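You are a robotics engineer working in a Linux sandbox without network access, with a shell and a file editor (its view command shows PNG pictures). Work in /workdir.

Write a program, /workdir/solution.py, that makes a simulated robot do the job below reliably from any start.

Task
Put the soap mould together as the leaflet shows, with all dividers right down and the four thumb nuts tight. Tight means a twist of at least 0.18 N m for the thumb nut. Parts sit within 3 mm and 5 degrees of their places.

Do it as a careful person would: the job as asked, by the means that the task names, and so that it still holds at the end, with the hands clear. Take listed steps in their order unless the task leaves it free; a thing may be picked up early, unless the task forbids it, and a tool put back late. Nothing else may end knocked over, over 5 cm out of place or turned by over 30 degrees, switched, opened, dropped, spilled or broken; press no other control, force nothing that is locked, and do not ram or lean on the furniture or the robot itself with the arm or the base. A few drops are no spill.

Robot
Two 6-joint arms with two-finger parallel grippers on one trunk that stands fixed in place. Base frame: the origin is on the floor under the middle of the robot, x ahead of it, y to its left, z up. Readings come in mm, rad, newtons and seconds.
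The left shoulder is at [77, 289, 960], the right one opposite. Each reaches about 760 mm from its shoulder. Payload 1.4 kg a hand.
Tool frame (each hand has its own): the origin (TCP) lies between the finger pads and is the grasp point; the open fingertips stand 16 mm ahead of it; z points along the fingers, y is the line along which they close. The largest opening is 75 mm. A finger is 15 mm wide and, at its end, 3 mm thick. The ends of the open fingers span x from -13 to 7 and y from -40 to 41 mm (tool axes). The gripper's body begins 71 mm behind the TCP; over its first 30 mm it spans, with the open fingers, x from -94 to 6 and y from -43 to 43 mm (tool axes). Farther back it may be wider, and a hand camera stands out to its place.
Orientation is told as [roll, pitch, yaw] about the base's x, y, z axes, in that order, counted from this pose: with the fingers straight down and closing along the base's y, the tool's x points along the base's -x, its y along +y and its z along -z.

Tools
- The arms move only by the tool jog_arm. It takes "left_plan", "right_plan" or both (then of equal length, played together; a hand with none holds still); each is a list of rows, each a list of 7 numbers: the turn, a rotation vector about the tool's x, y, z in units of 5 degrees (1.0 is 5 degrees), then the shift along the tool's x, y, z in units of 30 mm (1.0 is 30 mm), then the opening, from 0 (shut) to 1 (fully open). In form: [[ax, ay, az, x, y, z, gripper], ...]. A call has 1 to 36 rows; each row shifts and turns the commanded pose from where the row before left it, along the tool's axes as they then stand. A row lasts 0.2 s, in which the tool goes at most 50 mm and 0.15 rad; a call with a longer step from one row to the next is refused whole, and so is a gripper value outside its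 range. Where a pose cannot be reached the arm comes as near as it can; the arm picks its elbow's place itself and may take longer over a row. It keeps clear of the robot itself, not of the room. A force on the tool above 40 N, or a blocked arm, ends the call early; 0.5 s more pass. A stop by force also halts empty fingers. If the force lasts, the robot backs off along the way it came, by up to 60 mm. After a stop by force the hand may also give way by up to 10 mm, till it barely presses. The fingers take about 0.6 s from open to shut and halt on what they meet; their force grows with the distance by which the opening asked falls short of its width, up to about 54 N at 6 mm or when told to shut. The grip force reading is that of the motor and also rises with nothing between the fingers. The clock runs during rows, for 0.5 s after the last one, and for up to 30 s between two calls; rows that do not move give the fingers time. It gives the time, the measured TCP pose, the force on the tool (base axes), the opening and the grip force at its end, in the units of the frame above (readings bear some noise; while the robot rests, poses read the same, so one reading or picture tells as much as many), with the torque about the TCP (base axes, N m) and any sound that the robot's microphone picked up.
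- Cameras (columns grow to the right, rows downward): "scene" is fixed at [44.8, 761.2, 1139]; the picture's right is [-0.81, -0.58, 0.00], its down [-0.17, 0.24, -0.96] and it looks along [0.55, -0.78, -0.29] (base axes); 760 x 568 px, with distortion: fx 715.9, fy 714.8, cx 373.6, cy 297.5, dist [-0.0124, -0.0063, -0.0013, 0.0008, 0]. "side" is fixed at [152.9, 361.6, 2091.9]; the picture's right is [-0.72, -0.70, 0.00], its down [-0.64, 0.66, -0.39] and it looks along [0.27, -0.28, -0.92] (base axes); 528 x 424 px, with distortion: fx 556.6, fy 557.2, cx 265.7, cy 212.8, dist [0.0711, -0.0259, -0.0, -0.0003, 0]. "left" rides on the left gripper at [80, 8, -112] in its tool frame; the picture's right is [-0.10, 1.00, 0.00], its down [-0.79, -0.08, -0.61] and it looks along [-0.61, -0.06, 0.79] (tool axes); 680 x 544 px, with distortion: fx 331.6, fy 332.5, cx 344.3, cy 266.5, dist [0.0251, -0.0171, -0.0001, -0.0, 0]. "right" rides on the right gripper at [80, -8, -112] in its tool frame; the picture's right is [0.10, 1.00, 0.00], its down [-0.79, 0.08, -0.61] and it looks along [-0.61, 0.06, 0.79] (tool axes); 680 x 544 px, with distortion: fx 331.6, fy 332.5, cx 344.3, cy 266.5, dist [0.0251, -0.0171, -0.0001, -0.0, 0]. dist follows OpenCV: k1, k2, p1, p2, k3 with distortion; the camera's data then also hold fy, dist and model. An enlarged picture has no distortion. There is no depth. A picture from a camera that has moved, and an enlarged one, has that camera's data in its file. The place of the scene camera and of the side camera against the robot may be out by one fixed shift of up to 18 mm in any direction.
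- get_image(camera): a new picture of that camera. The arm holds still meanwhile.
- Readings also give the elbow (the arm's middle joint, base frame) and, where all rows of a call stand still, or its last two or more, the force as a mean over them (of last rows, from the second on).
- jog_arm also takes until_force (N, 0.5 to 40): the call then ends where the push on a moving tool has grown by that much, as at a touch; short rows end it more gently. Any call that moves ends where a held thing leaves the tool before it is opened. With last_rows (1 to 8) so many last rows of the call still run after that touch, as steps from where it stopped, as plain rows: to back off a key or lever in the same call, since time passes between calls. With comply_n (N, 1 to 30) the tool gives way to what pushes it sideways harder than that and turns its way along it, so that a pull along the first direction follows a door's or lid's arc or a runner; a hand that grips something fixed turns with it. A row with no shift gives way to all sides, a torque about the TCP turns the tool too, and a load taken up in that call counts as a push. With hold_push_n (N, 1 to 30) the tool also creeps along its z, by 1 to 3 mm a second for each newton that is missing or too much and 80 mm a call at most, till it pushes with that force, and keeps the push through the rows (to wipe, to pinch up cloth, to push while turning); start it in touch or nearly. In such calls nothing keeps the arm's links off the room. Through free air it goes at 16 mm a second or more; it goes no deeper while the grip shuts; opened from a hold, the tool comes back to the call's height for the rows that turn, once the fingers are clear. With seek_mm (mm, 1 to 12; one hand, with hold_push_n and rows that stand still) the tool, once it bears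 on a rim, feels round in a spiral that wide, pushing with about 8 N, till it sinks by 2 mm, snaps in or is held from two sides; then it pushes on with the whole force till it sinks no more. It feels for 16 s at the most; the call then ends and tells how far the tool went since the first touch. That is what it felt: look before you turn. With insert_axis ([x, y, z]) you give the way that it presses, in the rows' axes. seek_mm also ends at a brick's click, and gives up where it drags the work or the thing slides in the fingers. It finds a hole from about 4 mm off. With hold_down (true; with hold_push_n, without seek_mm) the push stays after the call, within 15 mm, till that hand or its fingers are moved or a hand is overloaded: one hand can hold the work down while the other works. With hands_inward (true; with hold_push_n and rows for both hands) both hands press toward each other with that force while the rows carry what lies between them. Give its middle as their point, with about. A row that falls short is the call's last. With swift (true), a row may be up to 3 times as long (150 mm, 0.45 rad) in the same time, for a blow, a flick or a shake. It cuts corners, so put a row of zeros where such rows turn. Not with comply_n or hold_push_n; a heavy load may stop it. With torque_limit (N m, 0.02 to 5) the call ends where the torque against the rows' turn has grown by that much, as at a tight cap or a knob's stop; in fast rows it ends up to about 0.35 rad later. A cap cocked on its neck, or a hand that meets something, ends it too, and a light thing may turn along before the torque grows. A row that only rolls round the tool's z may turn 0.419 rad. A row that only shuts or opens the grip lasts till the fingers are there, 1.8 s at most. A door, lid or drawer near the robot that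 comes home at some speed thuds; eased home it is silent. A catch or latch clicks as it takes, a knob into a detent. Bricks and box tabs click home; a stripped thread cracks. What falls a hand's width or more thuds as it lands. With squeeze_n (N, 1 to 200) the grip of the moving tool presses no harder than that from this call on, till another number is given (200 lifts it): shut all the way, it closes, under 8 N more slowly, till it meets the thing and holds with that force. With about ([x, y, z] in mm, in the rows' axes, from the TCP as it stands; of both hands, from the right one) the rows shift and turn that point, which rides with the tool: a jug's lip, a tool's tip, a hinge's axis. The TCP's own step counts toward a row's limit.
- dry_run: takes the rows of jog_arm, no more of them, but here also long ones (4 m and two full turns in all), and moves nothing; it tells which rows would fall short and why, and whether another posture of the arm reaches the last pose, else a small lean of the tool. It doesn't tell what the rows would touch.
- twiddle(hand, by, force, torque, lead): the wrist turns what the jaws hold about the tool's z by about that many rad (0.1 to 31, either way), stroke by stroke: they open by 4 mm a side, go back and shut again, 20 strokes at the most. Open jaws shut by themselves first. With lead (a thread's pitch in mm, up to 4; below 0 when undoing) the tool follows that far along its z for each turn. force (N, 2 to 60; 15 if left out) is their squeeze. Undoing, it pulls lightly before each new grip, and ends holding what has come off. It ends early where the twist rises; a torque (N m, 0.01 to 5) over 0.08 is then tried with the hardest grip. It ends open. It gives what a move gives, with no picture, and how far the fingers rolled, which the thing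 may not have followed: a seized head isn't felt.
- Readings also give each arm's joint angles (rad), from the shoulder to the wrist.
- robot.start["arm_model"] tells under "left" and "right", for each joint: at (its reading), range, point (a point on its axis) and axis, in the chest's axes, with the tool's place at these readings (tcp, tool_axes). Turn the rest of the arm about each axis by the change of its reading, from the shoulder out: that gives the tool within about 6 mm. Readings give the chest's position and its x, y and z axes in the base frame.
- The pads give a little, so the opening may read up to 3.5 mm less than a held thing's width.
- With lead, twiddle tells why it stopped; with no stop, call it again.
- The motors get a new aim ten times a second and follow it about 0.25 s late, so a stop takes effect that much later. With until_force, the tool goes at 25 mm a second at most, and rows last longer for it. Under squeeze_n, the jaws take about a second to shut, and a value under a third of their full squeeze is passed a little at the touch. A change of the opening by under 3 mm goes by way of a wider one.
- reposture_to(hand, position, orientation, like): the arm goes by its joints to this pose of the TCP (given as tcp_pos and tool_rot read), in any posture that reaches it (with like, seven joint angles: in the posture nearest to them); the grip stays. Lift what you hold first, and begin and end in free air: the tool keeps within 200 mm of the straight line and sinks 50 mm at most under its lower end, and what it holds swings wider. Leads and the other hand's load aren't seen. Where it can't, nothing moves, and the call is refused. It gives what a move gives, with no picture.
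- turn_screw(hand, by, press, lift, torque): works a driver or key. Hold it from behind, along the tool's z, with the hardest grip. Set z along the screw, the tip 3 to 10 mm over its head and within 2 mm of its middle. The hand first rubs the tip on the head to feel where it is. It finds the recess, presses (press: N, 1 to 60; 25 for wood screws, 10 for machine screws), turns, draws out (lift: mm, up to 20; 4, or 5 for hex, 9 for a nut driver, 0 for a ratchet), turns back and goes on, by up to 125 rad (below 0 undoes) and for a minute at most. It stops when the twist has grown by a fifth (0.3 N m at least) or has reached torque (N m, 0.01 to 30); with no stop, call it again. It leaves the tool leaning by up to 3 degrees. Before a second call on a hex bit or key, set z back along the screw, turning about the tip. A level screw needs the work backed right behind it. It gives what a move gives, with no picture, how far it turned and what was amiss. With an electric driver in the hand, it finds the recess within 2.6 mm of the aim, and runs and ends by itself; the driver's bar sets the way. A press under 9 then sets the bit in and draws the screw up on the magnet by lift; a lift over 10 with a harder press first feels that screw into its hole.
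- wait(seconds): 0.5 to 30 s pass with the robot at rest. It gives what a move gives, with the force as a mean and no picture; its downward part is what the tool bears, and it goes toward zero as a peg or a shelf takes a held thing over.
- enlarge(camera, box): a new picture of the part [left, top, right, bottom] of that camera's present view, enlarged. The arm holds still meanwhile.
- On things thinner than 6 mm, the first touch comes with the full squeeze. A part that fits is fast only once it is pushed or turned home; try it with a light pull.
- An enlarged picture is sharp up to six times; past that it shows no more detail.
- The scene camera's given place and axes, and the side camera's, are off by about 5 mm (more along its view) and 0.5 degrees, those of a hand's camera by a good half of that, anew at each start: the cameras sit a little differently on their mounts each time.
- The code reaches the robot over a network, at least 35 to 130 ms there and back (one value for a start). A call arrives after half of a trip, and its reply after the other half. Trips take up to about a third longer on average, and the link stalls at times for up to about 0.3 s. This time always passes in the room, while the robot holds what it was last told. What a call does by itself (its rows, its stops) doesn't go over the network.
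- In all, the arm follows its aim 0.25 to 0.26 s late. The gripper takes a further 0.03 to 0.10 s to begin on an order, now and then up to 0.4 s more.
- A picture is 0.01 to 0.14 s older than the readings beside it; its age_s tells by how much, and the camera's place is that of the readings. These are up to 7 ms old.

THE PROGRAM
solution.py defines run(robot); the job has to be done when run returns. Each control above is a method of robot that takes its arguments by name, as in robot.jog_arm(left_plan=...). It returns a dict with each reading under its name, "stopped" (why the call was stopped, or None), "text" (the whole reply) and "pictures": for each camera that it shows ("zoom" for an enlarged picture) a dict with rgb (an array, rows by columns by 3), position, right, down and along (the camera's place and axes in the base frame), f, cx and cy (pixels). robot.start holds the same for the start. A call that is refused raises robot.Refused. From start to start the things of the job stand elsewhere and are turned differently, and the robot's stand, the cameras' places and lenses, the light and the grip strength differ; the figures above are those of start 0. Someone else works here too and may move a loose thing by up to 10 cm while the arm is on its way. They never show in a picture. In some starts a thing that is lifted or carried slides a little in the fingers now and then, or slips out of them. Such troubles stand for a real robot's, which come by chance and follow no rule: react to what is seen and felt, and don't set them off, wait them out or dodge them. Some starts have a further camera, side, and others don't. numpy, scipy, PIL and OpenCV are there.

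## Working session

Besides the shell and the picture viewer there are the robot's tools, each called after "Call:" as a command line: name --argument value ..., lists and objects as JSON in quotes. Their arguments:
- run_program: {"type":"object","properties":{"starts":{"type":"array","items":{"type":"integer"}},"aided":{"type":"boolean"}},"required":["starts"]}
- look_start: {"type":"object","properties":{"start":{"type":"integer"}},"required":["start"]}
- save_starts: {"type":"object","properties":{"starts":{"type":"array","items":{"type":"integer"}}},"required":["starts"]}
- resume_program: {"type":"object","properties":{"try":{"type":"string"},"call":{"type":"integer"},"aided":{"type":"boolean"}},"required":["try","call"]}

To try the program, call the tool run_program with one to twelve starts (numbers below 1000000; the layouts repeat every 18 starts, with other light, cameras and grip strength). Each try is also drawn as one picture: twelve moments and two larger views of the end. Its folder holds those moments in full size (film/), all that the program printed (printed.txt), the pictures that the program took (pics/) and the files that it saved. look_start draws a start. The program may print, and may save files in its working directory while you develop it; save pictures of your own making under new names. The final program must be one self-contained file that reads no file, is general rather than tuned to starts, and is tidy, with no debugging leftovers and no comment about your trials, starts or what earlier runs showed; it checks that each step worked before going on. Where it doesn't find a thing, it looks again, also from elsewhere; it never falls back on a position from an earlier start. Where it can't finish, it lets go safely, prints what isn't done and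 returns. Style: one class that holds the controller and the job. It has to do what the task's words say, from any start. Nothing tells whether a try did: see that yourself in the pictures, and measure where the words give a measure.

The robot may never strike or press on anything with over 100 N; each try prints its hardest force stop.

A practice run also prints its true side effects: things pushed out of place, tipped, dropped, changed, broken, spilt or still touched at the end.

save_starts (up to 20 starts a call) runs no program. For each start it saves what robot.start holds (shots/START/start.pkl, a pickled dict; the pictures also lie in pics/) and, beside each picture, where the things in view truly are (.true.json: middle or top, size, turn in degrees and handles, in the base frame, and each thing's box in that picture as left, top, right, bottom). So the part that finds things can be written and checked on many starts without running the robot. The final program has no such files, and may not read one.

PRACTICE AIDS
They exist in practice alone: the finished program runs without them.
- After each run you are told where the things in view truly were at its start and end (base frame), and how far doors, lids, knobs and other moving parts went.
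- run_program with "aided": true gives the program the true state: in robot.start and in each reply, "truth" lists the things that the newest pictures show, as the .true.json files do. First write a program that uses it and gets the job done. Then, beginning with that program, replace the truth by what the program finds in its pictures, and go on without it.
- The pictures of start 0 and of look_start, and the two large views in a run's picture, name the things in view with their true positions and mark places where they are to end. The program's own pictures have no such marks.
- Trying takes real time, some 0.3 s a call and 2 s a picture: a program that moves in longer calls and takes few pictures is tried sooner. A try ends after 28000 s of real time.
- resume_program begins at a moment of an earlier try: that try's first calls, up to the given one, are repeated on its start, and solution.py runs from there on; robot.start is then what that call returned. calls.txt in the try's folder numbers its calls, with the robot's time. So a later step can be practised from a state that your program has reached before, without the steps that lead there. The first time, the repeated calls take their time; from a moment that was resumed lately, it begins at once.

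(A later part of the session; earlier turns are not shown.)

```bash
cd /workdir && cat src/50_motion.py src/60_survey.py src/70_base.py
```

```text
    # ------------------------------------------------------------------------ moving

    def joints(self, arm, pose):
        """The joint readings at which the hand truly has this pose."""
        q = joints_for(arm.side, shifted(pose, -arm.errors[24:]))
        q = q - self.bend(arm, q, arm.slack) @ arm.errors
        if not np.all((q > LOWEST) & (q < HIGHEST)):
            raise Setback('a pose is out of the reach of the %s arm' % arm.name)
        return q

    def strain(self, arm, *tools):
        """How near poses, or arrays of them, bring the arm to its limits; infinite beyond."""
        q = joints_for(arm.side, shifted(np.array(tools), -arm.errors[24:])) - (arm.true_q - arm.q)
        margin = np.minimum(q - LOWEST, HIGHEST - q).min((0, -1))
        return np.where(margin > 0.07, 6 * np.maximum(0, 0.3 - margin), np.inf)

    def send(self, aims, **options):
        """Plays joint aims, given for one arm or both, as rows; raises Setback at a stop."""
        rows, longest = {arm: [] for arm in aims}, np.array([44, 0.135]) * (3 if 'swift' in options else 1)
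        for targets in zip(*aims.values()):
            steps = [step_between(chain(arm.side, arm.aim)[0], chain(arm.side, target)[0])
                     for arm, target in zip(aims, targets)]
            count = 1 + int((np.linalg.norm(np.reshape(steps, (-1, 2, 3)), axis=2) / longest).max())
            for arm, target in zip(aims, targets):
                poses = [chain(arm.side, q)[0] for q in np.linspace(arm.aim, target, count + 1)]
                for step in map(step_between, poses, poses[1:]):
                    rows[arm].append([*(np.degrees(step[3:]) / 5).tolist(), *(step[:3] / 30).tolist(),
                                      float(arm.opening / OPENING)])
                arm.aim = target
        for first in range(0, len(rows[arm]), 36):
            self.read(self.robot.jog_arm(**{arm.name + '_plan': rows[arm][first:first + 36]
                                            for arm in aims}, **options))
            if self.reply['stopped']:
                reason = self.reply['stopped']
                for arm in aims:
                    self.regain(arm)
                raise Setback('the arm was stopped: ' + reason)

    @staticmethod
    def slack_aim(arm):
        """The aim at which the arm stays where it is and pushes nowhere."""
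        return arm.q + arm.lag.mean(0) * friction_scale(arm.side, arm.q)

    def regain(self, arm):
        """Sets the arm's aim anew after a call that left it unknown."""
        aim = self.slack_aim(arm)
        pose = chain(arm.side, aim)[0]
        angles = Rotation.from_matrix(pose[:3, :3] @ DOWN).as_euler('xyz')
        self.read(self.robot.reposture_to(hand=arm.name, position=pose[:3, 3].tolist(),
                                          orientation=angles.tolist()))
        arm.aim = aim

    def bias(self, arm, force=np.zeros(3), point=None):
        """What the aims must lead by to bear the load and to push with a force at a point."""
        pose, points, axes = chain(arm.side, arm.q)
        if arm.holding:
            point = carry(pose, arm.holding.T[:3, 3]) if point is None else point
            force = force + WEIGHTS[arm.holding.name] * Z
        torques = jacobian(points, axes, pose[:3, 3] if point is None else point)[:3].T @ force
        return torques / STIFFNESS

    def lead(self, arm, path, force):
        """The aims that make the joints follow a path in spite of their friction."""
        anchor, lag, aims = arm.q, arm.lag.mean(0), []
        for q in path:
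            moved = abs(q - anchor) > 4e-4
            lag = np.where(moved, np.where(q > anchor, *arm.lag), lag)
            anchor = np.where(moved, q, anchor)
            aims.append(q + lag * friction_scale(arm.side, q))
        return np.array(aims) + self.bias(arm, force)

    def follow(self, paths, learn=0.0, force=np.zeros(3), pause=False, **options):
        """Takes one arm or both along paths of joint readings; learns their lag in free air.

        With pause, the fingers first get the time to reach their opening.
        """
        starts, count = {arm: arm.q for arm in paths}, max(map(len, paths.values())) + 1
        self.send({arm: [*[arm.aim] * pause, *self.lead(arm, [*path, *[path[-1]] * (count - len(path))], force)]
                   for arm, path in paths.items()}, **options)
        for arm, path in paths.items():
            last = path[-1] - path[len(path) // 2]
            sure = (abs(last) > 0.003) & (np.sign(last) * (arm.q - starts[arm]) > 0.004)
            change = np.where(sure, np.clip(path[-1] - arm.q, -0.015, 0.015), 0)
            self.note('follow', arm, path, starts[arm], learn)
            arm.lag = np.clip(arm.lag + learn * change * [last > 0, last < 0], LAG - 0.016, LAG + 0.016)

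    def straight(self, arm, goal, speed):
        """The joint path for a straight way at a top speed in mm a row."""
        step = step_between(arm.T, goal)
        length = max(np.linalg.norm(step[:3]), 250 * np.linalg.norm(step[3:]))
        return [self.joints(arm, between(arm.T, goal, share)) for share in eased(1.5 * length / speed)]

    def line(self, arm, goal, speed=10, **options):
        self.follow({arm: self.straight(arm, goal, speed)}, **options)

    def grip(self, arm, opening, squeeze=None):
        """Works the fingers while the arm rests slack where it is."""
        arm.opening = opening
        self.send({arm: [self.slack_aim(arm)] * 2}, **({'squeeze_n': squeeze} if squeeze else {}))

    # ------------------------------------------------------------------------ keeping clear

    def obstacles(self, arm, without=(), other_arm=True):
        """Points on everything that this arm has to keep clear of."""
        clouds = [carry(self.pose(part), part.shape.skin) for part in self.parts
                  if part.known and part is not arm.holding and part not in without]
        if self.board.known:
            clouds.append(carry(self.pose(self.board), LEAFLET))
        if not other_arm:
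            return np.vstack(clouds)
        other = self.other(arm)
        ball = 45 * unit(corners((-1, -1, -1), (1, 1, 1)))
        clouds += [carry(other.T, box_skin(piece.min(0) - 15, piece.max(0) + 15, 20))
                   for piece in self.hand_pieces(other.width)]
        clouds += [centre + ball for centre in np.linspace(other.links[2:4], other.links[3:5], 8).reshape(-1, 3)]
        return np.vstack(clouds)

    def clearance(self, pose, width, cloud, load=None):
        """The gap between a hand, with a load given as (shape, pose in the hand), and the room."""
        local = carry(inverse(pose), cloud)
        gaps, outline = [hand_gap(local, width)], np.vstack(self.hand_pieces(width))
        if load:
            gaps.append(box_distance(carry(inverse(load[1]), local), load[0].bounds[None]))
            outline = np.vstack([outline, carry(load[1], load[0].corners)])
        outline = carry(pose, outline)
        gaps.append((outline[:, 2] - self.floor(outline)).min() + 1.5)
        if self.board.known:
            gaps.append(WALL - carry(inverse(self.pose(self.board)), outline)[:, 0].max())
        return min(gaps)

    def hand_at(self, arm, q):
        return shifted(chain(arm.side, q + arm.true_q - arm.q)[0], arm.errors[24:])

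    def route(self, arm, goal):
        """A joint path to these readings, raised as far as it takes to pass over everything."""
        cloud, width = self.obstacles(arm), max(arm.width, arm.opening)
        load = arm.holding and (arm.holding.shape, arm.holding.T)
        raising, routes = np.array([0, -1, 0, 1, 0, 0]), []
        ends = [self.hand_at(arm, q) for q in (arm.q, goal)]
        least = [min(18, self.clearance(pose, width, cloud, load) - 2) for pose in ends]
        for lifts in sorted(itertools.product((0, 0.1, 0.2, 0.35), repeat=2), key=sum):
            stops = np.clip([arm.q, arm.q + lifts[0] * raising, goal + lifts[1] * raising, goal],
                            LOWEST + 0.02, HIGHEST - 0.02)
            lengths = [1e-3 + np.linalg.norm((b - a) * [420, 420, 330, 260, 240, 240]) for a, b in zip(stops, stops[1:])]
            marks = np.r_[0, np.cumsum(lengths)]
            shares = eased(1.5 * marks[-1] / 42 + 1) * marks[-1]
            path = np.array([np.interp(shares, marks, column) for column in stops.T]).T
            worst = 99
            for share in np.arange(10, marks[-1], 18):
                pose = self.hand_at(arm, np.array([np.interp(share, marks, column) for column in stops.T]))
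                needed = min(18, least[0] + share / 6, least[1] + (marks[-1] - share) / 6)
                worst = min(worst, self.clearance(pose, width, cloud, load) - needed)
                if worst < -6:
                    break
            if worst >= 0:
                return path
            routes.append((worst, path))
        worst, path = max(routes, key=lambda route: route[0])
        if worst < -6:
            raise Setback('there is no free way for the %s arm' % arm.name)
        return path

    def travel(self, arm, pose):
        self.follow({arm: self.route(arm, self.joints(arm, pose))})

    def travel_both(self, goals):
        """Moves both arms at once to joint readings high above the work."""
        self.follow({arm: self.route(arm, goal) for arm, goal in goals.items()})

    def other(self, arm):
        return self.left if arm is self.right else self.right
    # ------------------------------------------------------------------------ looking

    def look(self, arm, points=None, parts=None):
        """Takes a picture and refines the estimate by it; notes how well each part is borne out."""
        view = self.photograph(arm, points)
        self.note_tint(view)
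        parts, before = [part for part in parts or self.parts if part.known], self.snapshot()

        def attempt(fitted, shaken=(), slid=None, slide=None):
            self.restore(before)
            for node in shaken:
                self.loosen(node, [4, 4, 3, 0.04, 0.04, 0.03] if node in self.kit else [4, 4, 0, 0, 0, 0.015])
            if slid:
                slid.T = stepped(slid.T, slide)
                self.loosen(slid, [1.5, 0, 1.5, 0, 0.03, 0])
            found = self.fit([view], fitted)
            seen = {part: self.agreement(found, part) for part in fitted}
            return Record(total=sum(share * count for share, count in seen.values()), seen=seen,
                          state=self.snapshot(), how=(shaken, slid, slide))

        def better(old, new, doubtful):
            margin = 0.06 * min(old.seen[part][1] for part in doubtful) + 0.01 * old.total
            return new if new.total > old.total + margin else old

        best = attempt(parts)
        poor = [part for part, (share, count) in best.seen.items() if share < 0.72 and count > 20]
        if poor:
            best = better(best, attempt(parts, poor + [self.ground]), poor)
        for held in [part for part in parts if part.parent is self.other(arm)]:
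            if best.seen[held][0] < 0.86:
                slides = [np.r_[x, 0, z, 0, tilt, 0] for x, z, tilt in SLIDES]
                best = better(best, max((attempt(parts, (), held, slide) for slide in slides),
                                        key=lambda each: each.total), [held])
        self.restore(best.state)
        view.seen = best.seen
        sound = [part for part, (share, count) in view.seen.items() if share > 0.45 or count < 12]
        if len(sound) < len(parts):
            attempt(sound, *best.how)
        for part, (share, count) in view.seen.items():
            part.doubted = share < 0.35 and count > 40 or part.doubted and (share < 0.8 or count < 20)
            if part in self.kit and part.parent is self.ground and share > 0.6 and abs(part.evidence) < 40:
                self.weigh_flip(view, part)
        self.note('look', arm, view, best.how)
        return view

    def survey(self, outlooks, thorough=False):
        """Looks over the table with both hands and searches for all that isn't known."""
        views = []
        for index in outlooks:
            for arm in self.arms:
                arm.opening = 0
            self.travel_both({arm: OUTLOOKS[index] for arm in self.arms})
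            for arm in self.arms:
                if arm.anchored and self.base.known:
                    views.append(self.keep(self.look(arm)))
                else:
                    view = self.photograph(arm)
                    arm.anchored |= self.find_base(view)
                    views += [self.keep(view)] if arm.anchored else []
            if len(views) > 3 and self.base.known and not self.board.known:
                self.find_board(views)
                for view in views:
                    self.note_tint(view)
        for part in sorted(self.kit, key=lambda part: SEARCH_ORDER.index(part.name)):
            if not part.known and self.board.known:
                self.find_part(part, views, thorough)
        self.drop_views()
        return views

    def park(self, *arms):
        arms = [arm for arm in arms if abs(arm.q - PARKED).max() > 0.1]
        if arms:
            self.travel_both({arm: PARKED for arm in arms})

    # ------------------------------------------------------------------------ drawing the base near

    def base_astray(self):
        """Whether the bare base stands too far off, or too askew, for both arms to work on it."""
        aside, back, _ = self.relative(self.base, self.board)[:3, 3]
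        askew = wrapped(heading(self.relative(self.base, self.board)), np.pi)
        return not any(part.done for part in self.kit) and self.drawings < 3 and (
            abs(aside) > 45 or abs(back + self.base_inset()) > 15 or abs(askew) > 0.12)

    def base_inset(self):
        """How far from the board's middle toward the robot the base should stand."""
        return np.clip(self.pose(self.board)[0, 3] - 400, 20, 75)

    def base_ways(self):
        """Ways to slide the base to where both arms reach it, as lists of its poses, best first."""
        board, start, ways = self.pose(self.board), self.pose(self.base), []
        cloud = np.vstack([carry(self.pose(part), part.shape.skin) for part in self.parts
                           if part.known and part is not self.base and not part.done]
                          + [carry(board, LEAFLET)])
        cloud = cloud[cloud[:, 2] < BOARD + 40]
        outline = np.array([[(-140, -100, -99), (140, 100, 99)]])
        for aside, half in itertools.product(range(-30, 31, 10), (0, np.pi)):
            goal = board @ frame((aside, -self.base_inset(), PLATE), turn(Z, half))
            swing = wrapped(heading(goal) - heading(start))
            if abs(swing) < 2:
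                count = 1.5 * max(np.linalg.norm(goal[:3, 3] - start[:3, 3]), 146 * abs(swing)) / 12
                poses = [frame(start[:3, 3] + share * (goal[:3, 3] - start[:3, 3]),
                               turn(Z, share * swing) @ start[:3, :3]) for share in eased(count)]
                gaps = [min(15, box_distance(carry(inverse(pose), cloud), outline)) for pose in poses]
                ways.append((abs(goal[1, 3]) / 5 + abs(swing) - min(gaps) - gaps[-1], poses))
        return [poses for _, poses in sorted(ways, key=lambda way: way[0])]

    def stud_way(self, arm, stud, poses, cloud):
        """The hand's poses that hold a stud while the base takes the given poses, or None."""
        tips = [carry(pose, [*stud, STUD_TOP - 10]) for pose in [self.pose(self.base), *poses]]
        outward = tips[0] - arm.links[0]
        for lean in np.radians((0, 10, 20, 30, 40)):
            rotation = turn(Z, np.arctan2(outward[1], outward[0])) @ turn(Y, -lean) @ DOWN
            tools = [frame(tip - 6 * rotation[:, 2], rotation) for tip in tips]
            above = tools[0] @ frame(-45 * Z)
            if (self.strain(arm, above, *tools) < 1.2
                    and all(self.clearance(tool, 20, cloud) > 5 for tool in tools[::4])):
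                return Record(cost=lean, tools=tools, above=above, stud=stud)
        return None

    def draw_base(self):
        """Slides the base near and square, with each hand on one of its studs."""
        self.drawings += 1
        clouds = {arm: self.obstacles(arm, [self.base], False) for arm in self.arms}
        for poses in self.base_ways():
            ways = [[self.stud_way(arm, stud, poses, clouds[arm]) for stud in STUDS] for arm in self.arms]
            pairs = [(left, right) for left, right in itertools.product(*ways) if left and right
                     and min(a[1, 3] - b[1, 3] for a, b in zip(left.tools, right.tools)) > 150]
            if pairs:
                break
        else:
            raise Setback('the base cannot be reached')
        pair = dict(zip(self.arms, min(pairs, key=lambda pair: pair[0].cost + pair[1].cost)))
        on_base = {arm: inverse(self.pose(self.base)) @ way.tools[0] for arm, way in pair.items()}
        for arm in self.arms:
            arm.opening = 26
            self.travel(arm, pair[arm].above)
            if self.look(arm).seen[self.base][0] < 0.5:
                self.base.known = False
                raise Setback('the base is not where it was')
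        for arm in self.arms:
            self.line(arm, self.pose(self.base) @ on_base[arm])
            arm.opening = 0
        self.send({arm: [arm.aim] * 2 for arm in self.arms}, squeeze_n=18)
        self.note('studs', self.left.width, self.right.width)
        held = all(2 < arm.width < 8 for arm in self.arms)
        if held:
            studs = {arm: inverse(arm.T) @ self.pose(self.base) @ [*pair[arm].stud, 0, 1] for arm in self.arms}
            paths = {arm: [self.joints(arm, tool) for tool in pair[arm].tools[1:]] for arm in self.arms}
            self.follow(paths)
            self.send({arm: np.linspace(arm.aim, arm.aim + np.clip(paths[arm][-1] - arm.q, -0.06, 0.06), 4)
                       for arm in self.arms})
            left, right = (arm.T[:3, :3] @ studs[arm][:3] + arm.T[:3, 3] for arm in self.arms)
            seen, modelled = left - right, pair[self.left].stud - pair[self.right].stud
            rotation = turn(Z, np.arctan2(seen[1], seen[0]) - np.arctan2(modelled[1], modelled[0]))
            centre = (left + right) / 2 - rotation[:, :2] @ (pair[self.left].stud + pair[self.right].stud) / 2
            self.put(self.base, self.ground, frame([*centre[:2], self.pose(self.base)[2, 3]], rotation),
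                     [4, 4, 0.3, 0.001, 0.001, 0.03])
        for arm in self.arms:
            arm.opening = 26
        self.send({arm: [self.slack_aim(arm)] * 2 for arm in self.arms})
        self.follow({arm: self.straight(arm, arm.T @ frame(-40 * Z), 20) for arm in self.arms})
        for arm in self.arms:
            self.look(arm)
```

```bash
cd /workdir && cat src/80_planning.py src/85_handling.py
```

```text
    # ------------------------------------------------------------------------ planning

    def opening_for(self, tool, width, cloud):
        """The opening with which the hand can come to this pose and leave it, or None."""
        for gap in (9, 6, 4):
            if all(self.clearance(tool @ frame(-back * Z), width + 2 * gap, cloud) > 2
                   for back in (0, 20, 45)):
                return min(width + 2 * gap, OPENING)
        return None

    def reach(self, arm, tools, rise):
        """The cost of coming down to tool poses from a height and of backing off from them."""
        costs = self.strain(arm, tools, tools @ frame(-45 * Z), shifted(tools, rise * Z))
        return np.where(tools[..., 2, 2] < -0.5, costs, np.inf)

    def placing_costs(self, arm, part, place, tools):
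        """For each hold, the cost of fitting the part in its place and the symmetry it takes."""
        if part.name == 'nut':
            return self.screwing_costs(arm, place, tools)
        goals = self.pose(self.base) @ place @ np.array(SYMMETRIES[part.name])
        costs = 1.5 * self.reach(arm, goals[:, None] @ tools, GATES[part.name][0] + 30)
        return costs.min(0), goals[costs.argmin(0)]

    def endings(self, part, place):
        """For each arm, the cost of each hold for fitting the part; infinite where it can't."""
        holds, endings = HOLDS[part.name], {}
        for arm in self.arms:
            cloud = self.obstacles(arm, [part], False)
            costs, goals = self.placing_costs(arm, part, place, holds.tools)
            endings[arm] = np.full(len(costs), np.inf)
            for index in cheapest(costs + holds.costs, 200):
                if self.clearance(goals[index] @ holds.tools[index], holds.widths[index] + 12, cloud) > 2:
                    endings[arm][index] = costs[index] + holds.costs[index]
        return endings

    def takes(self, arm, part, onward, count):
        """The best ways to pick the part up, given what each hold costs afterwards."""
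        holds, cloud, found = HOLDS[part.name], self.obstacles(arm, [part], False), []
        tools = self.pose(part) @ holds.rolled
        costs = self.reach(arm, tools, 36) + 4 * abs(holds.rolls) + onward[:, None]
        costs += self.racked(part) * (holds.rolls != 0)
        for index, roll in cheapest(costs, 400):
            if all(take.index != index for take in found):
                width = holds.widths[index] + 14 * abs(holds.rolls[roll])
                opening = self.opening_for(tools[index, roll], width, cloud)
                if opening:
                    found.append(Record(arm=arm, part=part, index=index, cost=costs[index, roll],
                                        on_part=holds.rolled[index, roll], roll=holds.rolls[roll],
                                        hold=holds.tools[index], width=holds.widths[index],
                                        opening=opening, direct=False, origin=self.pose(part)))
            if len(found) == count:
                break
        return found

    def spots(self, part):
        """Free and level poses on the board or the bare base where the part can wait upright."""
        cloud, size, poses = self.obstacles(self.left, [part], False), part.shape.size, []
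        centres = carry(self.pose(self.board), np.mgrid[-330:331:30, -120:61:30, 0:1].reshape(3, -1).T)
        if all(other.name == 'end' for other in self.kit if other.done):
            on_base = carry(self.pose(self.base), np.mgrid[-70:71:35, -40:41:40, 0:1].reshape(3, -1).T)
            centres = np.vstack([centres, on_base])
        feet, around = (corners(-reach, reach)[::2] for reach in (0.35 * size + 5, 0.5 * size + 12))
        for centre in centres:
            near = cloud[np.linalg.norm(cloud - centre, axis=1) < size[0] / 2 + 60]
            for angle in np.radians(np.arange(0, 360, 30)):
                pose = self.pose(self.base) @ frame(rotation=turn(Z, angle))
                pose[:3, 3] = centre + size[2] / 2 * Z
                if (np.all(abs(self.floor(carry(pose, feet)) - centre[2]) < 2)
                        and np.all(self.floor(carry(pose, around)) < centre[2] + 2)
                        and box_distance(carry(inverse(pose), near), part.shape.bounds[None]) > 14):
                    poses.append(pose)
        return np.array(poses).reshape(-1, 4, 4)

    def stopover(self, take, spots, endings):
        """The best spot to leave the part for a better hold, as (cost, pose, opening), or None."""
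        holds, cloud = HOLDS[take.part.name], self.obstacles(take.arm, [take.part], False)
        if take.part.name != 'nut':
            spots = (spots[:, None] @ np.array(SYMMETRIES[take.part.name])).reshape(-1, 4, 4)
        seconds = [(arm, index) for arm in self.arms for index in cheapest(endings[arm], 24)]
        costs = np.array([endings[arm][index] + self.reach(arm, spots @ holds.tools[index], 30)
                          for arm, index in seconds]).reshape(len(seconds), len(spots))
        costs = costs + self.reach(take.arm, spots @ take.hold, 30)
        for second, spot in cheapest(costs, 60):
            index = seconds[second][1]
            opening = self.opening_for(spots[spot] @ take.hold, take.width, cloud)
            if opening and self.opening_for(spots[spot] @ holds.tools[index], holds.widths[index], cloud):
                return costs[second, spot], spots[spot], opening
        return None

    def meeting(self, take, endings):
        """The best way to pass the part to the other hand, as (cost, pose, its take), or None."""
        holds, giver, taker = HOLDS[take.part.name], take.arm, self.other(take.arm)
        later = np.where(holds.tools[:, 2, 2] < -0.6, REGRIP + 1 + holds.costs, np.inf)
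        onward, poses, options = np.minimum(endings[taker], later), MEETINGS @ inverse(take.hold), []
        offers = self.strain(giver, MEETINGS, MEETINGS @ frame(-45 * Z)) + 1 + MEETINGS[:, 2, 2]
        poses, offers = poses[offers < np.inf], offers[offers < np.inf]
        fingers = carry(take.hold, hand_skin(take.width + 6))
        for index in cheapest(onward, 300):
            tool, width = holds.tools[index], holds.widths[index]
            if all(hand_gap(carry(inverse(tool @ frame(-back * Z)), fingers), width + 16) > room
                   for back, room in ((0, 4), (25, 8), (50, 8))):
                costs = offers + self.strain(taker, poses @ tool, poses @ tool @ frame(-50 * Z))
                for spot in cheapest(costs, 8):
                    if self.arms_apart({giver: poses[spot] @ take.hold, taker: poses[spot] @ tool}):
                        options.append((costs[spot] + onward[index], poses[spot], Record(
                            arm=taker, part=take.part, hold=tool, width=width, opening=width + 16,
                            direct=endings[taker][index] <= later[index], origin=None)))
                        break
            if len(options) == 6:
                break
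        return min(options, key=lambda option: option[0], default=None)

    def arms_apart(self, tools):
        """Whether the arms keep to their sides, and clear of all below, with the hands at these poses."""
        links = [chain(arm.side, joints_for(arm.side, tool))[1][2:5] for arm, tool in tools.items()]
        gap = np.linalg.norm(links[0][:, None] - links[1], axis=2).min()
        sides = sum(arm.side * points[2, 1] for arm, points in zip(tools, links))
        return gap > 170 and sides > 100 and min(points[:, 2].min() for points in links) > BOARD + 140

    def plan(self, parts, place):
        """The best way to pick up one of the parts: for its place, a stop on the way or a handover."""
        endings, holds = self.endings(parts[0], place), HOLDS[parts[0].name]
        options = [take for part in parts for arm in self.arms
                   for take in self.takes(arm, part, endings[arm], 1)]
        for take in options:
            take.direct = True
        for part in parts:
            if min([take.cost for take in options], default=np.inf) > REGRIP:
                spots = self.spots(part)
                for take in [take for arm in self.arms
                             for take in self.takes(arm, part, REGRIP + holds.costs / 2, 5)]:
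                    stop = self.stopover(take, spots, endings)
                    take.cost += stop[0] if stop else np.inf
                    options.append(take)
        if all(take.cost == np.inf for take in options):
            for take in [take for part in parts for arm in self.arms
                         for take in self.takes(arm, part, REGRIP + holds.costs / 3, 10)]:
                meeting = self.meeting(take, endings)
                take.cost += meeting[0] if meeting else np.inf
                options.append(take)
        best = min(options, key=lambda take: take.cost, default=None)
        return best if best and best.cost < np.inf else None

    # ------------------------------------------------------------------------ picking up and putting down

    def confirm(self, arm, part):
        """Looks whether a part still lies as it did; if not, it is searched for in the same picture."""
        pose, nut = self.pose(part), part.name == 'nut'
        self.loosen(part, [2, 2, 1, 0.05, 0.05, 0] if nut else [0.7, 0.7, 0.2, 0.01, 0.003, 0.01])
        view = self.look(arm, pose[:3, 3] + corners((-45, -45, 0), (45, 45, 0)) if nut else None)
        share, count = self.reconsider(part, view) if nut else view.seen[part]
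        if share < 0.55 or count < 10:
            part.known = False
            self.find_part(part, [self.look(arm)], True)
            raise Setback('the %s is not where it was' % part.name)
        part.doubted = False
        if self.pose(part)[:3, 2] @ pose[:3, 2] < 0.9:
            raise Setback('the %s lies otherwise than it seemed to' % part.name)

    def reconsider(self, nut, view):
        """Tries every way in which a nut may rest on a close view; gives how well the best agrees."""
        pose = self.pose(nut)
        floor = self.floor(pose[:3, 3])[0]
        trials = [self.trial(nut, [view], each) for each in [pose, *resting('nut', *pose[:2, 3], floor)]]
        self.note('reconsider', np.array([trial.merit for trial in trials]), np.array([np.degrees(np.arccos(trial.pose[2, 2])) for trial in trials]).astype(int))
        best = max(trials, key=lambda trial: trial.merit)
        if best.merit < trials[0].merit + 0.03 or best.pose[:3, 2] @ trials[0].pose[:3, 2] > 0.97:
            best = trials[0]
        self.restart(nut, best.pose)
        if best.pose[2, 2] > 0.99 and abs(best.pose[2, 3] - floor - 8.5) < 4:
            level = frame([*best.pose[:2, 3], floor + 8.5], turn(Z, heading(best.pose)))
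            self.impose(nut, None, level, [9, 9, 0.4, 0.01, 0.01, 1])
        nut.evidence = 99
        return self.agreement(self.fit([view], [nut]), nut)

    def in_hand(self, arm, pose, slide, swivel):
        """Sets the held part's pose, which the pads fix but for a slide and a turn between them."""
        part, closing = arm.holding, np.eye(3)[abs(pose[1, :3]).argmax()]
        spread = np.r_[np.where(closing, 0.5, slide), np.where(closing, swivel, 0.02)]
        if part.name == 'nut':
            spread = np.r_[[min(slide, 2)] * 3, swivel, swivel, 0.001]
        self.put(part, arm, arm.T @ pose, spread)

    def check_hold(self, arm):
        if abs(arm.width - arm.take.width) > (3 if arm.take.width < 8 else 4.5):
            raise Setback('the %s has slipped' % arm.holding.name)

    def racked(self, part):
        pegs = carry(inverse(self.pose(part)) @ self.pose(self.board), [(x, y, 10) for x, y in PEGS])
        return self.pose(part)[2, 2] ** 2 > 0.9 and box_distance(pegs, part.shape.bounds[None]) < 9

    def unrack(self, arm, pose):
        """Frees a bar held askew, which would jam if lifted: raises one end, then draws it out."""
        part, cloud, start = arm.holding, self.obstacles(arm, [self.board]), arm.T
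        length, _, height = part.shape.size
        ways = []
        for along in (pose[:3, 0], -pose[:3, 0]):
            heel = frame(pose[:3, 3] - length / 2 * along - height / 2 * Z)
            tilted = heel @ frame(rotation=turn(np.cross(along, Z), 0.19)) @ inverse(heel) @ start
            drawn = shifted(tilted, 62 * along)
            gap = self.clearance(drawn, arm.width, cloud, (part.shape, inverse(start) @ shifted(pose, 8 * Z)))
            ways.append((self.strain(arm, tilted, drawn, shifted(drawn, 30 * Z)) - min(gap, 5), tilted, drawn))
        _, tilted, drawn = min(ways, key=lambda way: way[0])
        self.line(arm, tilted, 6)
        self.line(arm, drawn, 8)

    def grasp(self, take, goal, squeeze=200, askew=0.0):
        """Goes in from a hover, shuts the fingers and tells whether they met the part."""
        arm = take.arm
        self.line(arm, goal, 8, learn=0.6)
        self.grip(arm, 0, squeeze)
        self.note('gripped', arm.width, step_between(goal, arm.T))
        if not max(-4.5, 2 - take.width) < arm.width - take.width < 3 + 30 * askew:
            self.withdraw(arm, take.opening)
            return False
        arm.holding, arm.take = take.part, take
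        self.in_hand(arm, inverse(take.hold), 2.5, 0.05)
        return True

    def pick(self, take):
        arm, part = take.arm, take.part
        self.park(self.other(arm))
        arm.opening = take.opening
        self.travel(arm, self.pose(part) @ take.on_part @ frame(-45 * Z))
        self.confirm(arm, part)
        pose, jammed = self.pose(part), take.roll and self.racked(part)
        if not self.grasp(take, pose @ take.on_part, 5 if jammed else 200, abs(take.roll)):
            part.known = False
            raise Setback('the hand missed the %s' % part.name)
        rise, part.place, part.done = 36 if part.place is None else 66, None, False
        if jammed:
            self.unrack(arm, pose)
        self.rise(arm, rise)
        if jammed:
            self.grip(arm, 0, 200)
        self.loosen(self.ground, [1, 1, 0, 0, 0, 0.002])
        self.check_hold(arm)

    def rise(self, arm, height):
        """Lifts the hand, drawing it in as far as the arm's reach asks for."""
        inward = unit((arm.links[0] - arm.T[:3, 3]) * [1, 1, 0])
        goals = [shifted(arm.T, height * (Z + share * inward)) for share in (0, 0.3, 0.7, 1.5)]
        self.line(arm, next((goal for goal in goals if self.strain(arm, goal) < np.inf), goals[0]), 12)

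    def withdraw(self, arm, opening):
        arm.holding = None
        self.grip(arm, min(opening, OPENING))
        self.line(arm, arm.T @ frame(-45 * Z), 14)

    def set_down(self, arm, spot, opening):
        part = arm.holding
        self.travel(arm, shifted(spot, 28 * Z) @ inverse(part.T))
        self.check_hold(arm)
        self.line(arm, shifted(spot, -2 * Z) @ inverse(part.T), 7)
        pose = frame([*self.pose(part)[:2, 3], spot[2, 3]], spot[:3, :3])
        self.put(part, self.ground, pose, [4, 2, 0.5, 0.01, 0.01, 0.03])
        self.withdraw(arm, opening)
        self.confirm(arm, part)

    def hand_over(self, giver, pose, take):
        """Offers the held part at a pose in the air, where the other hand takes it."""
        part, taker = giver.holding, take.arm
        self.travel(giver, pose @ inverse(part.T))
        taker.opening = take.opening
        self.travel(taker, self.pose(part) @ take.hold @ frame(-50 * Z))
        self.check_hold(giver)
        self.in_hand(giver, part.T, 4, 0.07)
        share, count = self.look(taker, parts=[part]).seen[part]
        self.look(giver, parts=[part])
        self.save('offer')
        if share < 0.45 or count < 8 or not self.grasp(take, self.pose(part) @ take.hold):
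            raise Setback('the %s could not be handed over' % part.name)
        self.withdraw(giver, giver.width + 12)
        self.park(giver)
        self.check_hold(taker)
```

```bash
cd /workdir && cat src/86_fitting.py src/87_nuts.py src/90_job.py
```

```text
    # ------------------------------------------------------------------------ fitting a part

    def watch(self, arm, point):
        """Posts a free hand so that its camera sees a point past the working hand."""
        cloud = self.obstacles(arm)
        cloud = np.vstack([cloud, cloud[cloud[:, 2] > BOARD + 80] - 45 * Z])
        for away, lean, azimuth in itertools.product((150, 190, 240, 300), (0.6, 0.8, 1.0), (0.8, 1.05, 1.3)):
            pose = frame(point, turn(Z, -arm.side * azimuth) @ turn(Y, -lean) @ DOWN) @ frame(-away * Z)
            if self.strain(arm, pose) < 1 and self.clearance(pose, 0, cloud) > 20:
                arm.opening = 0
                self.travel(arm, pose)
                return [arm]
        return []

    def feet(self, part, pose):
        """The two ends of a part's lower edge."""
        length, _, height = part.shape.size
        return carry(pose, [(way * (length / 2 - 3), 0, -height / 2) for way in (1, -1)])

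    def target(self, part):
        """Where a part has to go, given where the parts that guide it truly stand on the base."""
        guides = [other for other in self.kit if other.done and other.name == GUIDES.get(part.name)]
        feet = self.feet(part, part.place)
        for guide in guides:
            near = np.linalg.norm(feet - guide.place[:3, 3], axis=1).argmin()
            feet[near] = carry(guide.T @ inverse(guide.place), feet[near])
        along = feet[0] - feet[1]
        return self.pose(self.base) @ frame([*feet.mean(0)[:2], part.place[2, 3]],
                                            turn(Z, np.arctan2(along[1], along[0])))

    def offsets(self, part):
        """How far each foot is from its place: along the part, across it and upward."""
        target = self.target(part)
        return (self.feet(part, self.pose(part)) - self.feet(part, target)) @ target[:3, :3]

    def lower(self, arm, lift, speed, **options):
        """Takes the held part to a height over its place, getting right above it early on."""
        part = arm.holding
        goal = shifted(self.target(part), lift * Z) @ inverse(part.T)
        drop = arm.T[2, 3] - goal[2, 3]
        poses = [shifted(between(arm.T, shifted(goal, drop * Z), min(1, 3 * share)), -share * drop * Z)
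                 for share in eased(1.5 * abs(drop) / speed + 1)]
        self.follow({arm: [self.joints(arm, pose) for pose in poses]}, **options)
        self.note('lowered', lift, self.offsets(part).round(1).tolist())

    def mould(self):
        """The base and all that is on it, after allowing for a shift by a touch."""
        parts = [part for part in self.kit if part.known and part.parent is self.base]
        self.loosen(self.base, [0.3, 0.3, 0, 0, 0, 0.002])
        for part in parts:
            self.loosen(part, np.multiply([0.1, 0.1, 0.02, 0.001, 0, 0.0005], part.name != 'nut'))
        return [self.base, *parts]

    def inspect(self, arm, eyes, slide=0.6, swivel=0.02):
        """Looks at the held part and the mould with the given hands; gives the part's offsets."""
        part = arm.holding
        self.check_hold(arm)
        self.in_hand(arm, part.T, slide, swivel)
        parts, seen = [part, *self.mould()], []
        for eye in eyes:
            reach = part.shape.corners * (5 if part.name == 'nut' else 1.25)
            bounds = np.vstack([carry(pose, reach) for pose in (self.pose(part), self.target(part))])
            seen.append(self.look(eye, bounds if eye is not arm or part.name == 'nut' else None, parts).seen)
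            self.note('seen', eye, self.offsets(part).round(1).tolist(), step_between(inverse(arm.take.hold), part.T))
        self.check_mould(seen)
        if max(each[part][0] for each in seen) < 0.5:
            arm.take.direct = False
            raise Setback('the %s has turned in the fingers' % part.name)
        return self.offsets(part)

    def check_mould(self, seen):
        marks = np.array([mark for each in seen for part, mark in each.items()
                          if self.base in (part, part.parent)])
        if marks[:, 0] @ marks[:, 1] < 0.4 * marks[:, 1].sum():
            self.base.known = False
            raise Setback('the base is not where it was')

    def shove(self, arm, point, move):
        """Slides a caught part sideways by about this much while pressing it lightly down."""
        start, begin, way = arm.T, arm.q, unit(move)
        lever = carry(inverse(start), point)
        pose, points, axes = chain(arm.side, begin)
        columns = jacobian(points, axes, carry(pose, lever))[:3]
        forth = np.where([0, 1, 1, 0, 0, 0], (0.4 * way - Z) @ columns, way @ columns) > 0
        lag = np.where([1, 0, 0, 0, 0, 1], arm.lag.mean(0), np.where(forth, *arm.lag))
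        for push in np.arange(0.3, 3.5, 0.3):
            self.send({arm: [begin + lag * friction_scale(arm.side, begin)
                             + self.bias(arm, push * way - 1.5 * Z, carry(pose, lever))]})
            moved = carry(arm.T, lever) - carry(start, lever)
            self.note('shove', round(push, 1), (moved @ way).round(1), moved.round(1))
            if moved[2] < -2 or moved @ way > np.linalg.norm(move):
                break

    def engage(self, arm, place, goal):
        """Lowers the held part past each edge on which it may catch; gives the hands that watch."""
        part, gates, other = arm.holding, GATES[arm.holding.name], self.other(arm)
        turned = inverse(goal) @ self.pose(self.base) @ place
        self.attach(part, arm, turned)
        part.place, arm.take.hold = place, inverse(turned) @ arm.take.hold
        self.travel(arm, shifted(self.target(part), (gates[0] + 32) * Z) @ inverse(part.T))
        focus = self.target(part)[:3, 3] + (gates[0] + 10) * Z
        watchers = self.watch(other, focus) if part.name != 'nut' else []
        self.inspect(arm, watchers + [arm], 4, 0.07)
        self.lower(arm, gates[0] + 13, 4, learn=0.9)
        self.inspect(arm, watchers + [arm], 0.3, 0.004)
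        for gate in gates:
            self.lower(arm, gate - 6, 3)
            offsets = self.inspect(arm, watchers or [arm])
            for attempt in itertools.count():
                if offsets[:, 2].max() < gate - 2:
                    break
                if attempt == 4:
                    self.lower(arm, gates[0] + 13, 6)
                    raise Setback('the %s does not go in' % part.name)
                self.save('caught')
                watchers = watchers or self.watch(other, focus)
                offsets = self.inspect(arm, [arm] + watchers * (part.name == 'nut'), 0.2, 0.004)
                caught = offsets[:, 2] > min(gate - 2, offsets[:, 2].max() - 1)
                move = -self.target(part)[:3, :2] @ offsets[caught, :2].mean(0)
                self.shove(arm, self.feet(part, self.pose(part))[caught].mean(0), move)
                offsets = self.inspect(arm, watchers or [arm])
        return watchers

    def seat(self, arm, watchers):
        """Presses the held bar right down, lets go of it and checks how it sits."""
        part = arm.holding
        outward = self.pose(self.base)[:3, :3] @ (unit(part.place[:3, 3] * [1, 1, 0]) + X * (part.name != 'end'))
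        for depth in (5, 12):
            self.lower(arm, -depth, 7, force=1.2 * outward * (part.name != 'short divider'))
            if self.inspect(arm, watchers or [arm])[:, 2].max() < 1.5:
                break
        self.attach(part, self.base)
        self.withdraw(arm, arm.take.width + 14)
        self.loosen(part, [0.5, 0.5, 0.5, 0.01, 0.005, 0.005])
        share = self.look(arm).seen[part][0]
        self.note('released', self.offsets(part).round(1).tolist(), step_between(part.place, part.T))
        part.done = share > 0.5 and self.sits(part)
        if not part.done:
            raise Setback('the %s does not sit right' % part.name)

    def sits(self, part):
        step = step_between(part.place, part.T)
        return abs(self.offsets(part)).max() < 2.5 and np.linalg.norm(step[3:]) < 0.1

    # ------------------------------------------------------------------------ the nuts

    def stroke_angles(self, arm, seat, tools):
        """For holds of a nut on its seat: the turns about the stud, and which of them a stroke spans."""
        outward = seat[:3, 3] - arm.links[0]
        middle = np.arctan2(outward[1], outward[0]) - heading(seat) - np.arctan2(-tools[:, 1, 0], -tools[:, 0, 0])
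        angles = middle[:, None] + np.linspace(2.1, -2.1, 43)
        turns = np.tile(np.eye(4), (*angles.shape, 1, 1))
        turns[..., :3, :3] = Rotation.from_rotvec(angles.reshape(-1, 1) * Z).as_matrix().reshape(*angles.shape, 3, 3)
        poses = seat @ turns @ tools[:, None]
        free = self.strain(arm, poses, shifted(poses, 12 * Z)) < 1.1
        free[:, 21] &= self.reach(arm, poses[:, 21], 45) < 1.1
        return angles, np.c_[np.cumprod(free[:, 21::-1], 1)[:, :0:-1], np.cumprod(free[:, 21:], 1)] > 0

    def screwing_costs(self, arm, place, tools):
        seat = self.pose(self.base) @ place
        angles, spanned = self.stroke_angles(arm, seat, tools)
        costs = np.where(spanned.sum(1) > 14, 30 / (spanned.sum(1) + 1), np.inf)
        return costs, np.array([seat @ frame(rotation=turn(Z, angle)) for angle in angles[:, 21]])

    @staticmethod
    def lift_of(nut):
        return nut.T[2, 3] - nut.place[2, 3]

    def swing(self, arm, nut, hold, start, end, speed, sinking=0.0, **options):
        """Works the fingers, then turns the hand about a nut from one angle to another."""
        seat = self.pose(self.base) @ nut.place @ frame(self.lift_of(nut) * Z)
        count = abs(end - start) / speed
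        shares = np.interp(np.linspace(0, count + 2, int(count) + 4)[1:], [0, 1.5, count + 0.5, count + 2],
                           [0, 0.5, max(count - 0.5, 0.5), max(count, 1)]) / max(count, 1)
        poses = [seat @ frame(-share * sinking * Z, turn(Z, start + share * (end - start))) @ hold
                 for share in shares]
        self.follow({arm: [self.joints(arm, pose) for pose in poses]}, pause=True, **options)

    def look_at_nut(self, arm, nut):
        """Measures how high a nut is on its stud."""
        seat = self.pose(self.base) @ nut.place
        self.put(nut, self.base, shifted(seat, self.lift_of(nut) * Z), [0.3, 0.3, 2, 0.02, 0.02, 0.001])
        self.loosen(self.base, [1.5, 1.5, 0, 0, 0, 0.008])
        seen = self.look(arm, carry(seat, corners((-60, -60, -40), (60, 60, 45))), self.mould()).seen
        self.note('nut', self.lift_of(nut), seen[nut], self.pose(self.base)[:2, 3], heading(self.pose(self.base)))
        if seen[nut][0] < 0.4 or self.lift_of(nut) > 7.5:
            nut.known, nut.place = False, None
            raise Setback('the nut is not on its stud')

    def torque(self, arm):
        """The clockwise torque that the resting hand reads, friction included."""
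        self.send({arm: [arm.aim] * 3})
        return self.reply[arm.name + '_wrist_torque'][2]

    def tighten(self, arm, nut, hold, angle):
        """Turns a seated nut on with a firm grip; tells whether it came to resist enough."""
        self.swing(arm, nut, hold, angle + 0.3, angle, 0.1)
        friction, twist = self.torque(arm), 0
        arm.opening = 0
        self.send({arm: [arm.aim]}, squeeze_n=200)
        for step in range(16):
            pose, points, axes = chain(arm.side, arm.aim)
            about = carry(pose, self.relative(nut, arm)[:3, 3])
            rates = np.linalg.solve(jacobian(points, axes, about), np.r_[0, 0, 0, -Z])
            arm_aim = arm.aim + np.clip((TIGHT - twist) / 7, 0.008, 0.04) * rates
            self.send({arm: [arm_aim] * 4})
            twist = self.reply[arm.name + '_wrist_torque'][2] - friction
            self.note('tighten', round(friction, 2), round(twist, 2), arm.width, round(heading(self.relative(arm, self.base) @ inverse(hold)), 3), (1000 * (arm.aim - arm.q)).round())
            if twist > TIGHT - 0.01 or step > 3 and twist < 0.06:
                break
        self.grip(arm, 0)
        self.grip(arm, NUT_OPENING)
        return twist > TIGHT - (0.01 if step < 15 else 0.06)

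    def screw(self, arm, nut):
        """Runs a nut down its stud with a grip so light that it slips at the seat, then tightens it."""
        holds, seat = HOLDS['nut'], self.pose(self.base) @ nut.place
        endings = self.endings(nut, nut.place)[arm]
        if endings.min() == np.inf:
            raise Setback('the stud is out of reach')
        hold = holds.tools[endings.argmin()]
        angles, spanned = self.stroke_angles(arm, seat, hold[None])
        first, last = angles[spanned][[0, -1]]
        middle, sinking = np.clip(angles[0, 21], last + 0.6, first - 0.3), (first - last) / (2 * np.pi)
        angle = middle + wrapped(heading(inverse(seat) @ arm.T @ inverse(hold)) - middle)
        squeeze = 8
        for _ in range(8):
            before = self.lift_of(nut)
            for _ in range(int(np.clip(before / sinking + 1.4, 1, 6))):
                arm.opening = NUT_OPENING
                self.swing(arm, nut, hold, angle, first, 0.38, swift=True)
                arm.opening, angle, sunk = 0, last, np.clip(self.lift_of(nut), 0, sinking)
                self.swing(arm, nut, hold, first, last, 0.36, sunk, swift=True, squeeze_n=squeeze,
                           force=-1.5 * (before > 5) * Z)
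                self.note('stroke', arm.width, self.reply[arm.name + '_wrist_torque'][2], (self.relative(arm, self.base) @ inverse(hold))[:3, 3] - nut.T[:3, 3])
                nut.T = shifted(nut.T, -sunk * Z)
            arm.opening, angle = NUT_OPENING, middle + 0.3
            self.swing(arm, nut, hold, last, angle, 0.3, swift=True)
            self.regain(arm)
            self.look_at_nut(arm, nut)
            stalled = self.lift_of(nut) > before - 0.25
            if self.lift_of(nut) < (2.5 if stalled else 0.4):
                nut.done = self.tighten(arm, nut, hold, middle)
                angle = middle + wrapped(heading(inverse(seat) @ arm.T @ inverse(hold)) - middle)
                if nut.done:
                    break
            squeeze = 14 if stalled else 8
        self.withdraw(arm, NUT_OPENING)
        if not nut.done:
            raise Setback('a nut does not get tight')

    def return_to_nut(self, nut):
        """Brings a hand down around a nut that is on its stud already; gives that hand."""
        endings = self.endings(nut, nut.place)
        arm = min(self.arms, key=lambda arm: endings[arm].min())
        hold = HOLDS['nut'].tools[endings[arm].argmin()]
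        turned = inverse(self.pose(self.base)) @ self.screwing_costs(arm, nut.place, hold[None])[1][0]
        self.park(self.other(arm))
        arm.opening = NUT_OPENING + 6
        self.travel(arm, shifted(self.pose(self.base) @ turned, 40 * Z) @ hold)
        self.look_at_nut(arm, nut)
        self.line(arm, shifted(self.pose(self.base) @ turned, self.lift_of(nut) * Z) @ hold, 8)
        return arm

    # ------------------------------------------------------------------------ the job

    def install(self, arm, place, goal):
        part = arm.holding
        watchers = self.engage(arm, place, goal)
        if part.name != 'nut':
            return self.seat(arm, watchers)
        self.park(self.other(arm))
        self.attach(part, self.base)
        arm.holding = None
        self.grip(arm, NUT_OPENING)
        self.save('onstud')
        self.screw(arm, part)

    def deliver(self, arm, place):
        """Brings the held part to its place, or to where it can be taken with a better hold."""
        part, take = arm.holding, arm.take
        take.hold = inverse(part.T)
        cost, goal = self.placing_costs(arm, part, place, take.hold[None])
        if take.direct and cost[0] < np.inf:
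            return self.install(arm, place, goal[0])
        self.park(self.other(arm))
        part.place, endings = None, self.endings(part, place)
        stop = self.stopover(take, self.spots(part), endings)
        if stop:
            return self.set_down(arm, *stop[1:])
        meeting = self.meeting(take, endings)
        if meeting:
            return self.hand_over(arm, *meeting[1:])
        self.put_back(arm)

    def put_back(self, arm):
        """Lays the held part on a free spot, or where it came from, and lets go."""
        part, cloud = arm.holding, self.obstacles(arm, other_arm=False)
        self.park(self.other(arm))
        spots, hold = self.spots(part), inverse(part.T)
        if arm.take.origin is not None:
            spots = np.vstack([spots, arm.take.origin[None]])
        for index in cheapest(self.reach(arm, spots @ hold, 30), 60):
            opening = self.opening_for(spots[index] @ hold, arm.width, cloud)
            if opening:
                return self.set_down(arm, spots[index], opening)
        raise Setback('there is no room for the %s' % part.name)

    def next_place(self):
        """The kind of part that the leaflet asks for next and its place, or None."""
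        for kind, places in PLACES.items():
            free = [place for place in places if not any(part.done and part.place is place for part in self.kit)]
            if free:
                return kind, min(free, key=lambda place: carry(self.pose(self.base), place[:3, 3]) @ [-0.1, 1, 0])
        return None

    def search(self, kind):
        """Looks again, each time from other outlooks, for whatever is missing or in doubt."""
        for part in self.kit:
            if part.doubted and not part.done:
                part.known = part.doubted = False
        self.survey(SEARCHES[self.searches % len(SEARCHES)], kind == 'nut')
        self.searches += 1
        self.show()

    def advance(self):
        """Does the next thing that the job asks for; tells whether there was one."""
        if self.next_place() is None:
            return False
        kind, place = self.next_place()
        parts = [part for part in self.kit if part.name == kind and part.known and not part.done]
        missing = [part for part in self.kit if not part.done and (part.doubted or not part.known)
                   and (part.name != 'nut' or kind == 'nut')]
        holder = next((arm for arm in self.arms if arm.holding), None)
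        started = [part for part in parts if kind == 'nut' and part.place is not None]
        if holder and self.base.known and holder.holding.name == kind:
            self.deliver(holder, place)
        elif holder:
            self.put_back(holder)
        elif not (self.base.known and self.board.known and parts) or missing and self.searches < 1 + (kind == 'end'):
            if self.searches > 5:
                raise Setback('the %s cannot be found' % (kind if self.board.known else 'base'))
            self.search(kind)
        elif self.base_astray():
            self.draw_base()
        elif started:
            self.screw(self.return_to_nut(started[0]), started[0])
        else:
            take = self.plan(parts, place)
            if take is None:
                for part in parts:
                    part.doubted, self.searches = True, 0
                raise Setback('the %s cannot be reached' % kind)
            self.note('plan', kind, take.arm, take.direct, round(take.cost, 1), take.roll, (take.hold @ [0, 0, 8, 1])[:3], np.arcsin(take.hold[0, 2]))
            self.pick(take)
            self.searches = 0
        return True

    def recover(self):
        """Gets the hands free of the work after a setback, and notes what they have lost."""
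        self.drop_views()
        for arm in self.arms:
            part = arm.holding
            if part and abs(arm.width - arm.take.width) > 3:
                self.restart(part, self.pose(part))
                part.known, part.place, arm.holding = False, None, None
            if not arm.holding and arm.opening == 0 and arm.width > 2:
                self.grip(arm, min(arm.width + 12, OPENING))
            if arm.T[2, 3] < BOARD + 120:
                self.rise(arm, min(60, BOARD + 130 - arm.T[2, 3]))

    def run(self):
        setbacks = 0
        while setbacks < 25:
            try:
                if not self.advance():
                    break
                self.save('step')
            except (Setback, self.robot.Refused) as setback:
                print('Setback:', setback)
                self.note('SETBACK', setback)
                setbacks += 1
                with contextlib.suppress(Setback, self.robot.Refused):
                    self.recover()
                self.save('setback')
        self.finish()

    def finish(self):
        """Lets go of everything, takes the hands away and tells what isn't done."""
        for arm in self.arms:
            with contextlib.suppress(Setback, self.robot.Refused):
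                if arm.holding:
                    self.put_back(arm)
        with contextlib.suppress(Setback, self.robot.Refused):
            self.recover()
            self.park(*self.arms)
        undone = [part.name for part in self.kit if not part.done]
        print('Not in place: ' + ', '.join(undone) if undone else 'The mould is assembled and its nuts are tight.')


def run(robot):
    MouldAssembler(robot).run()
```

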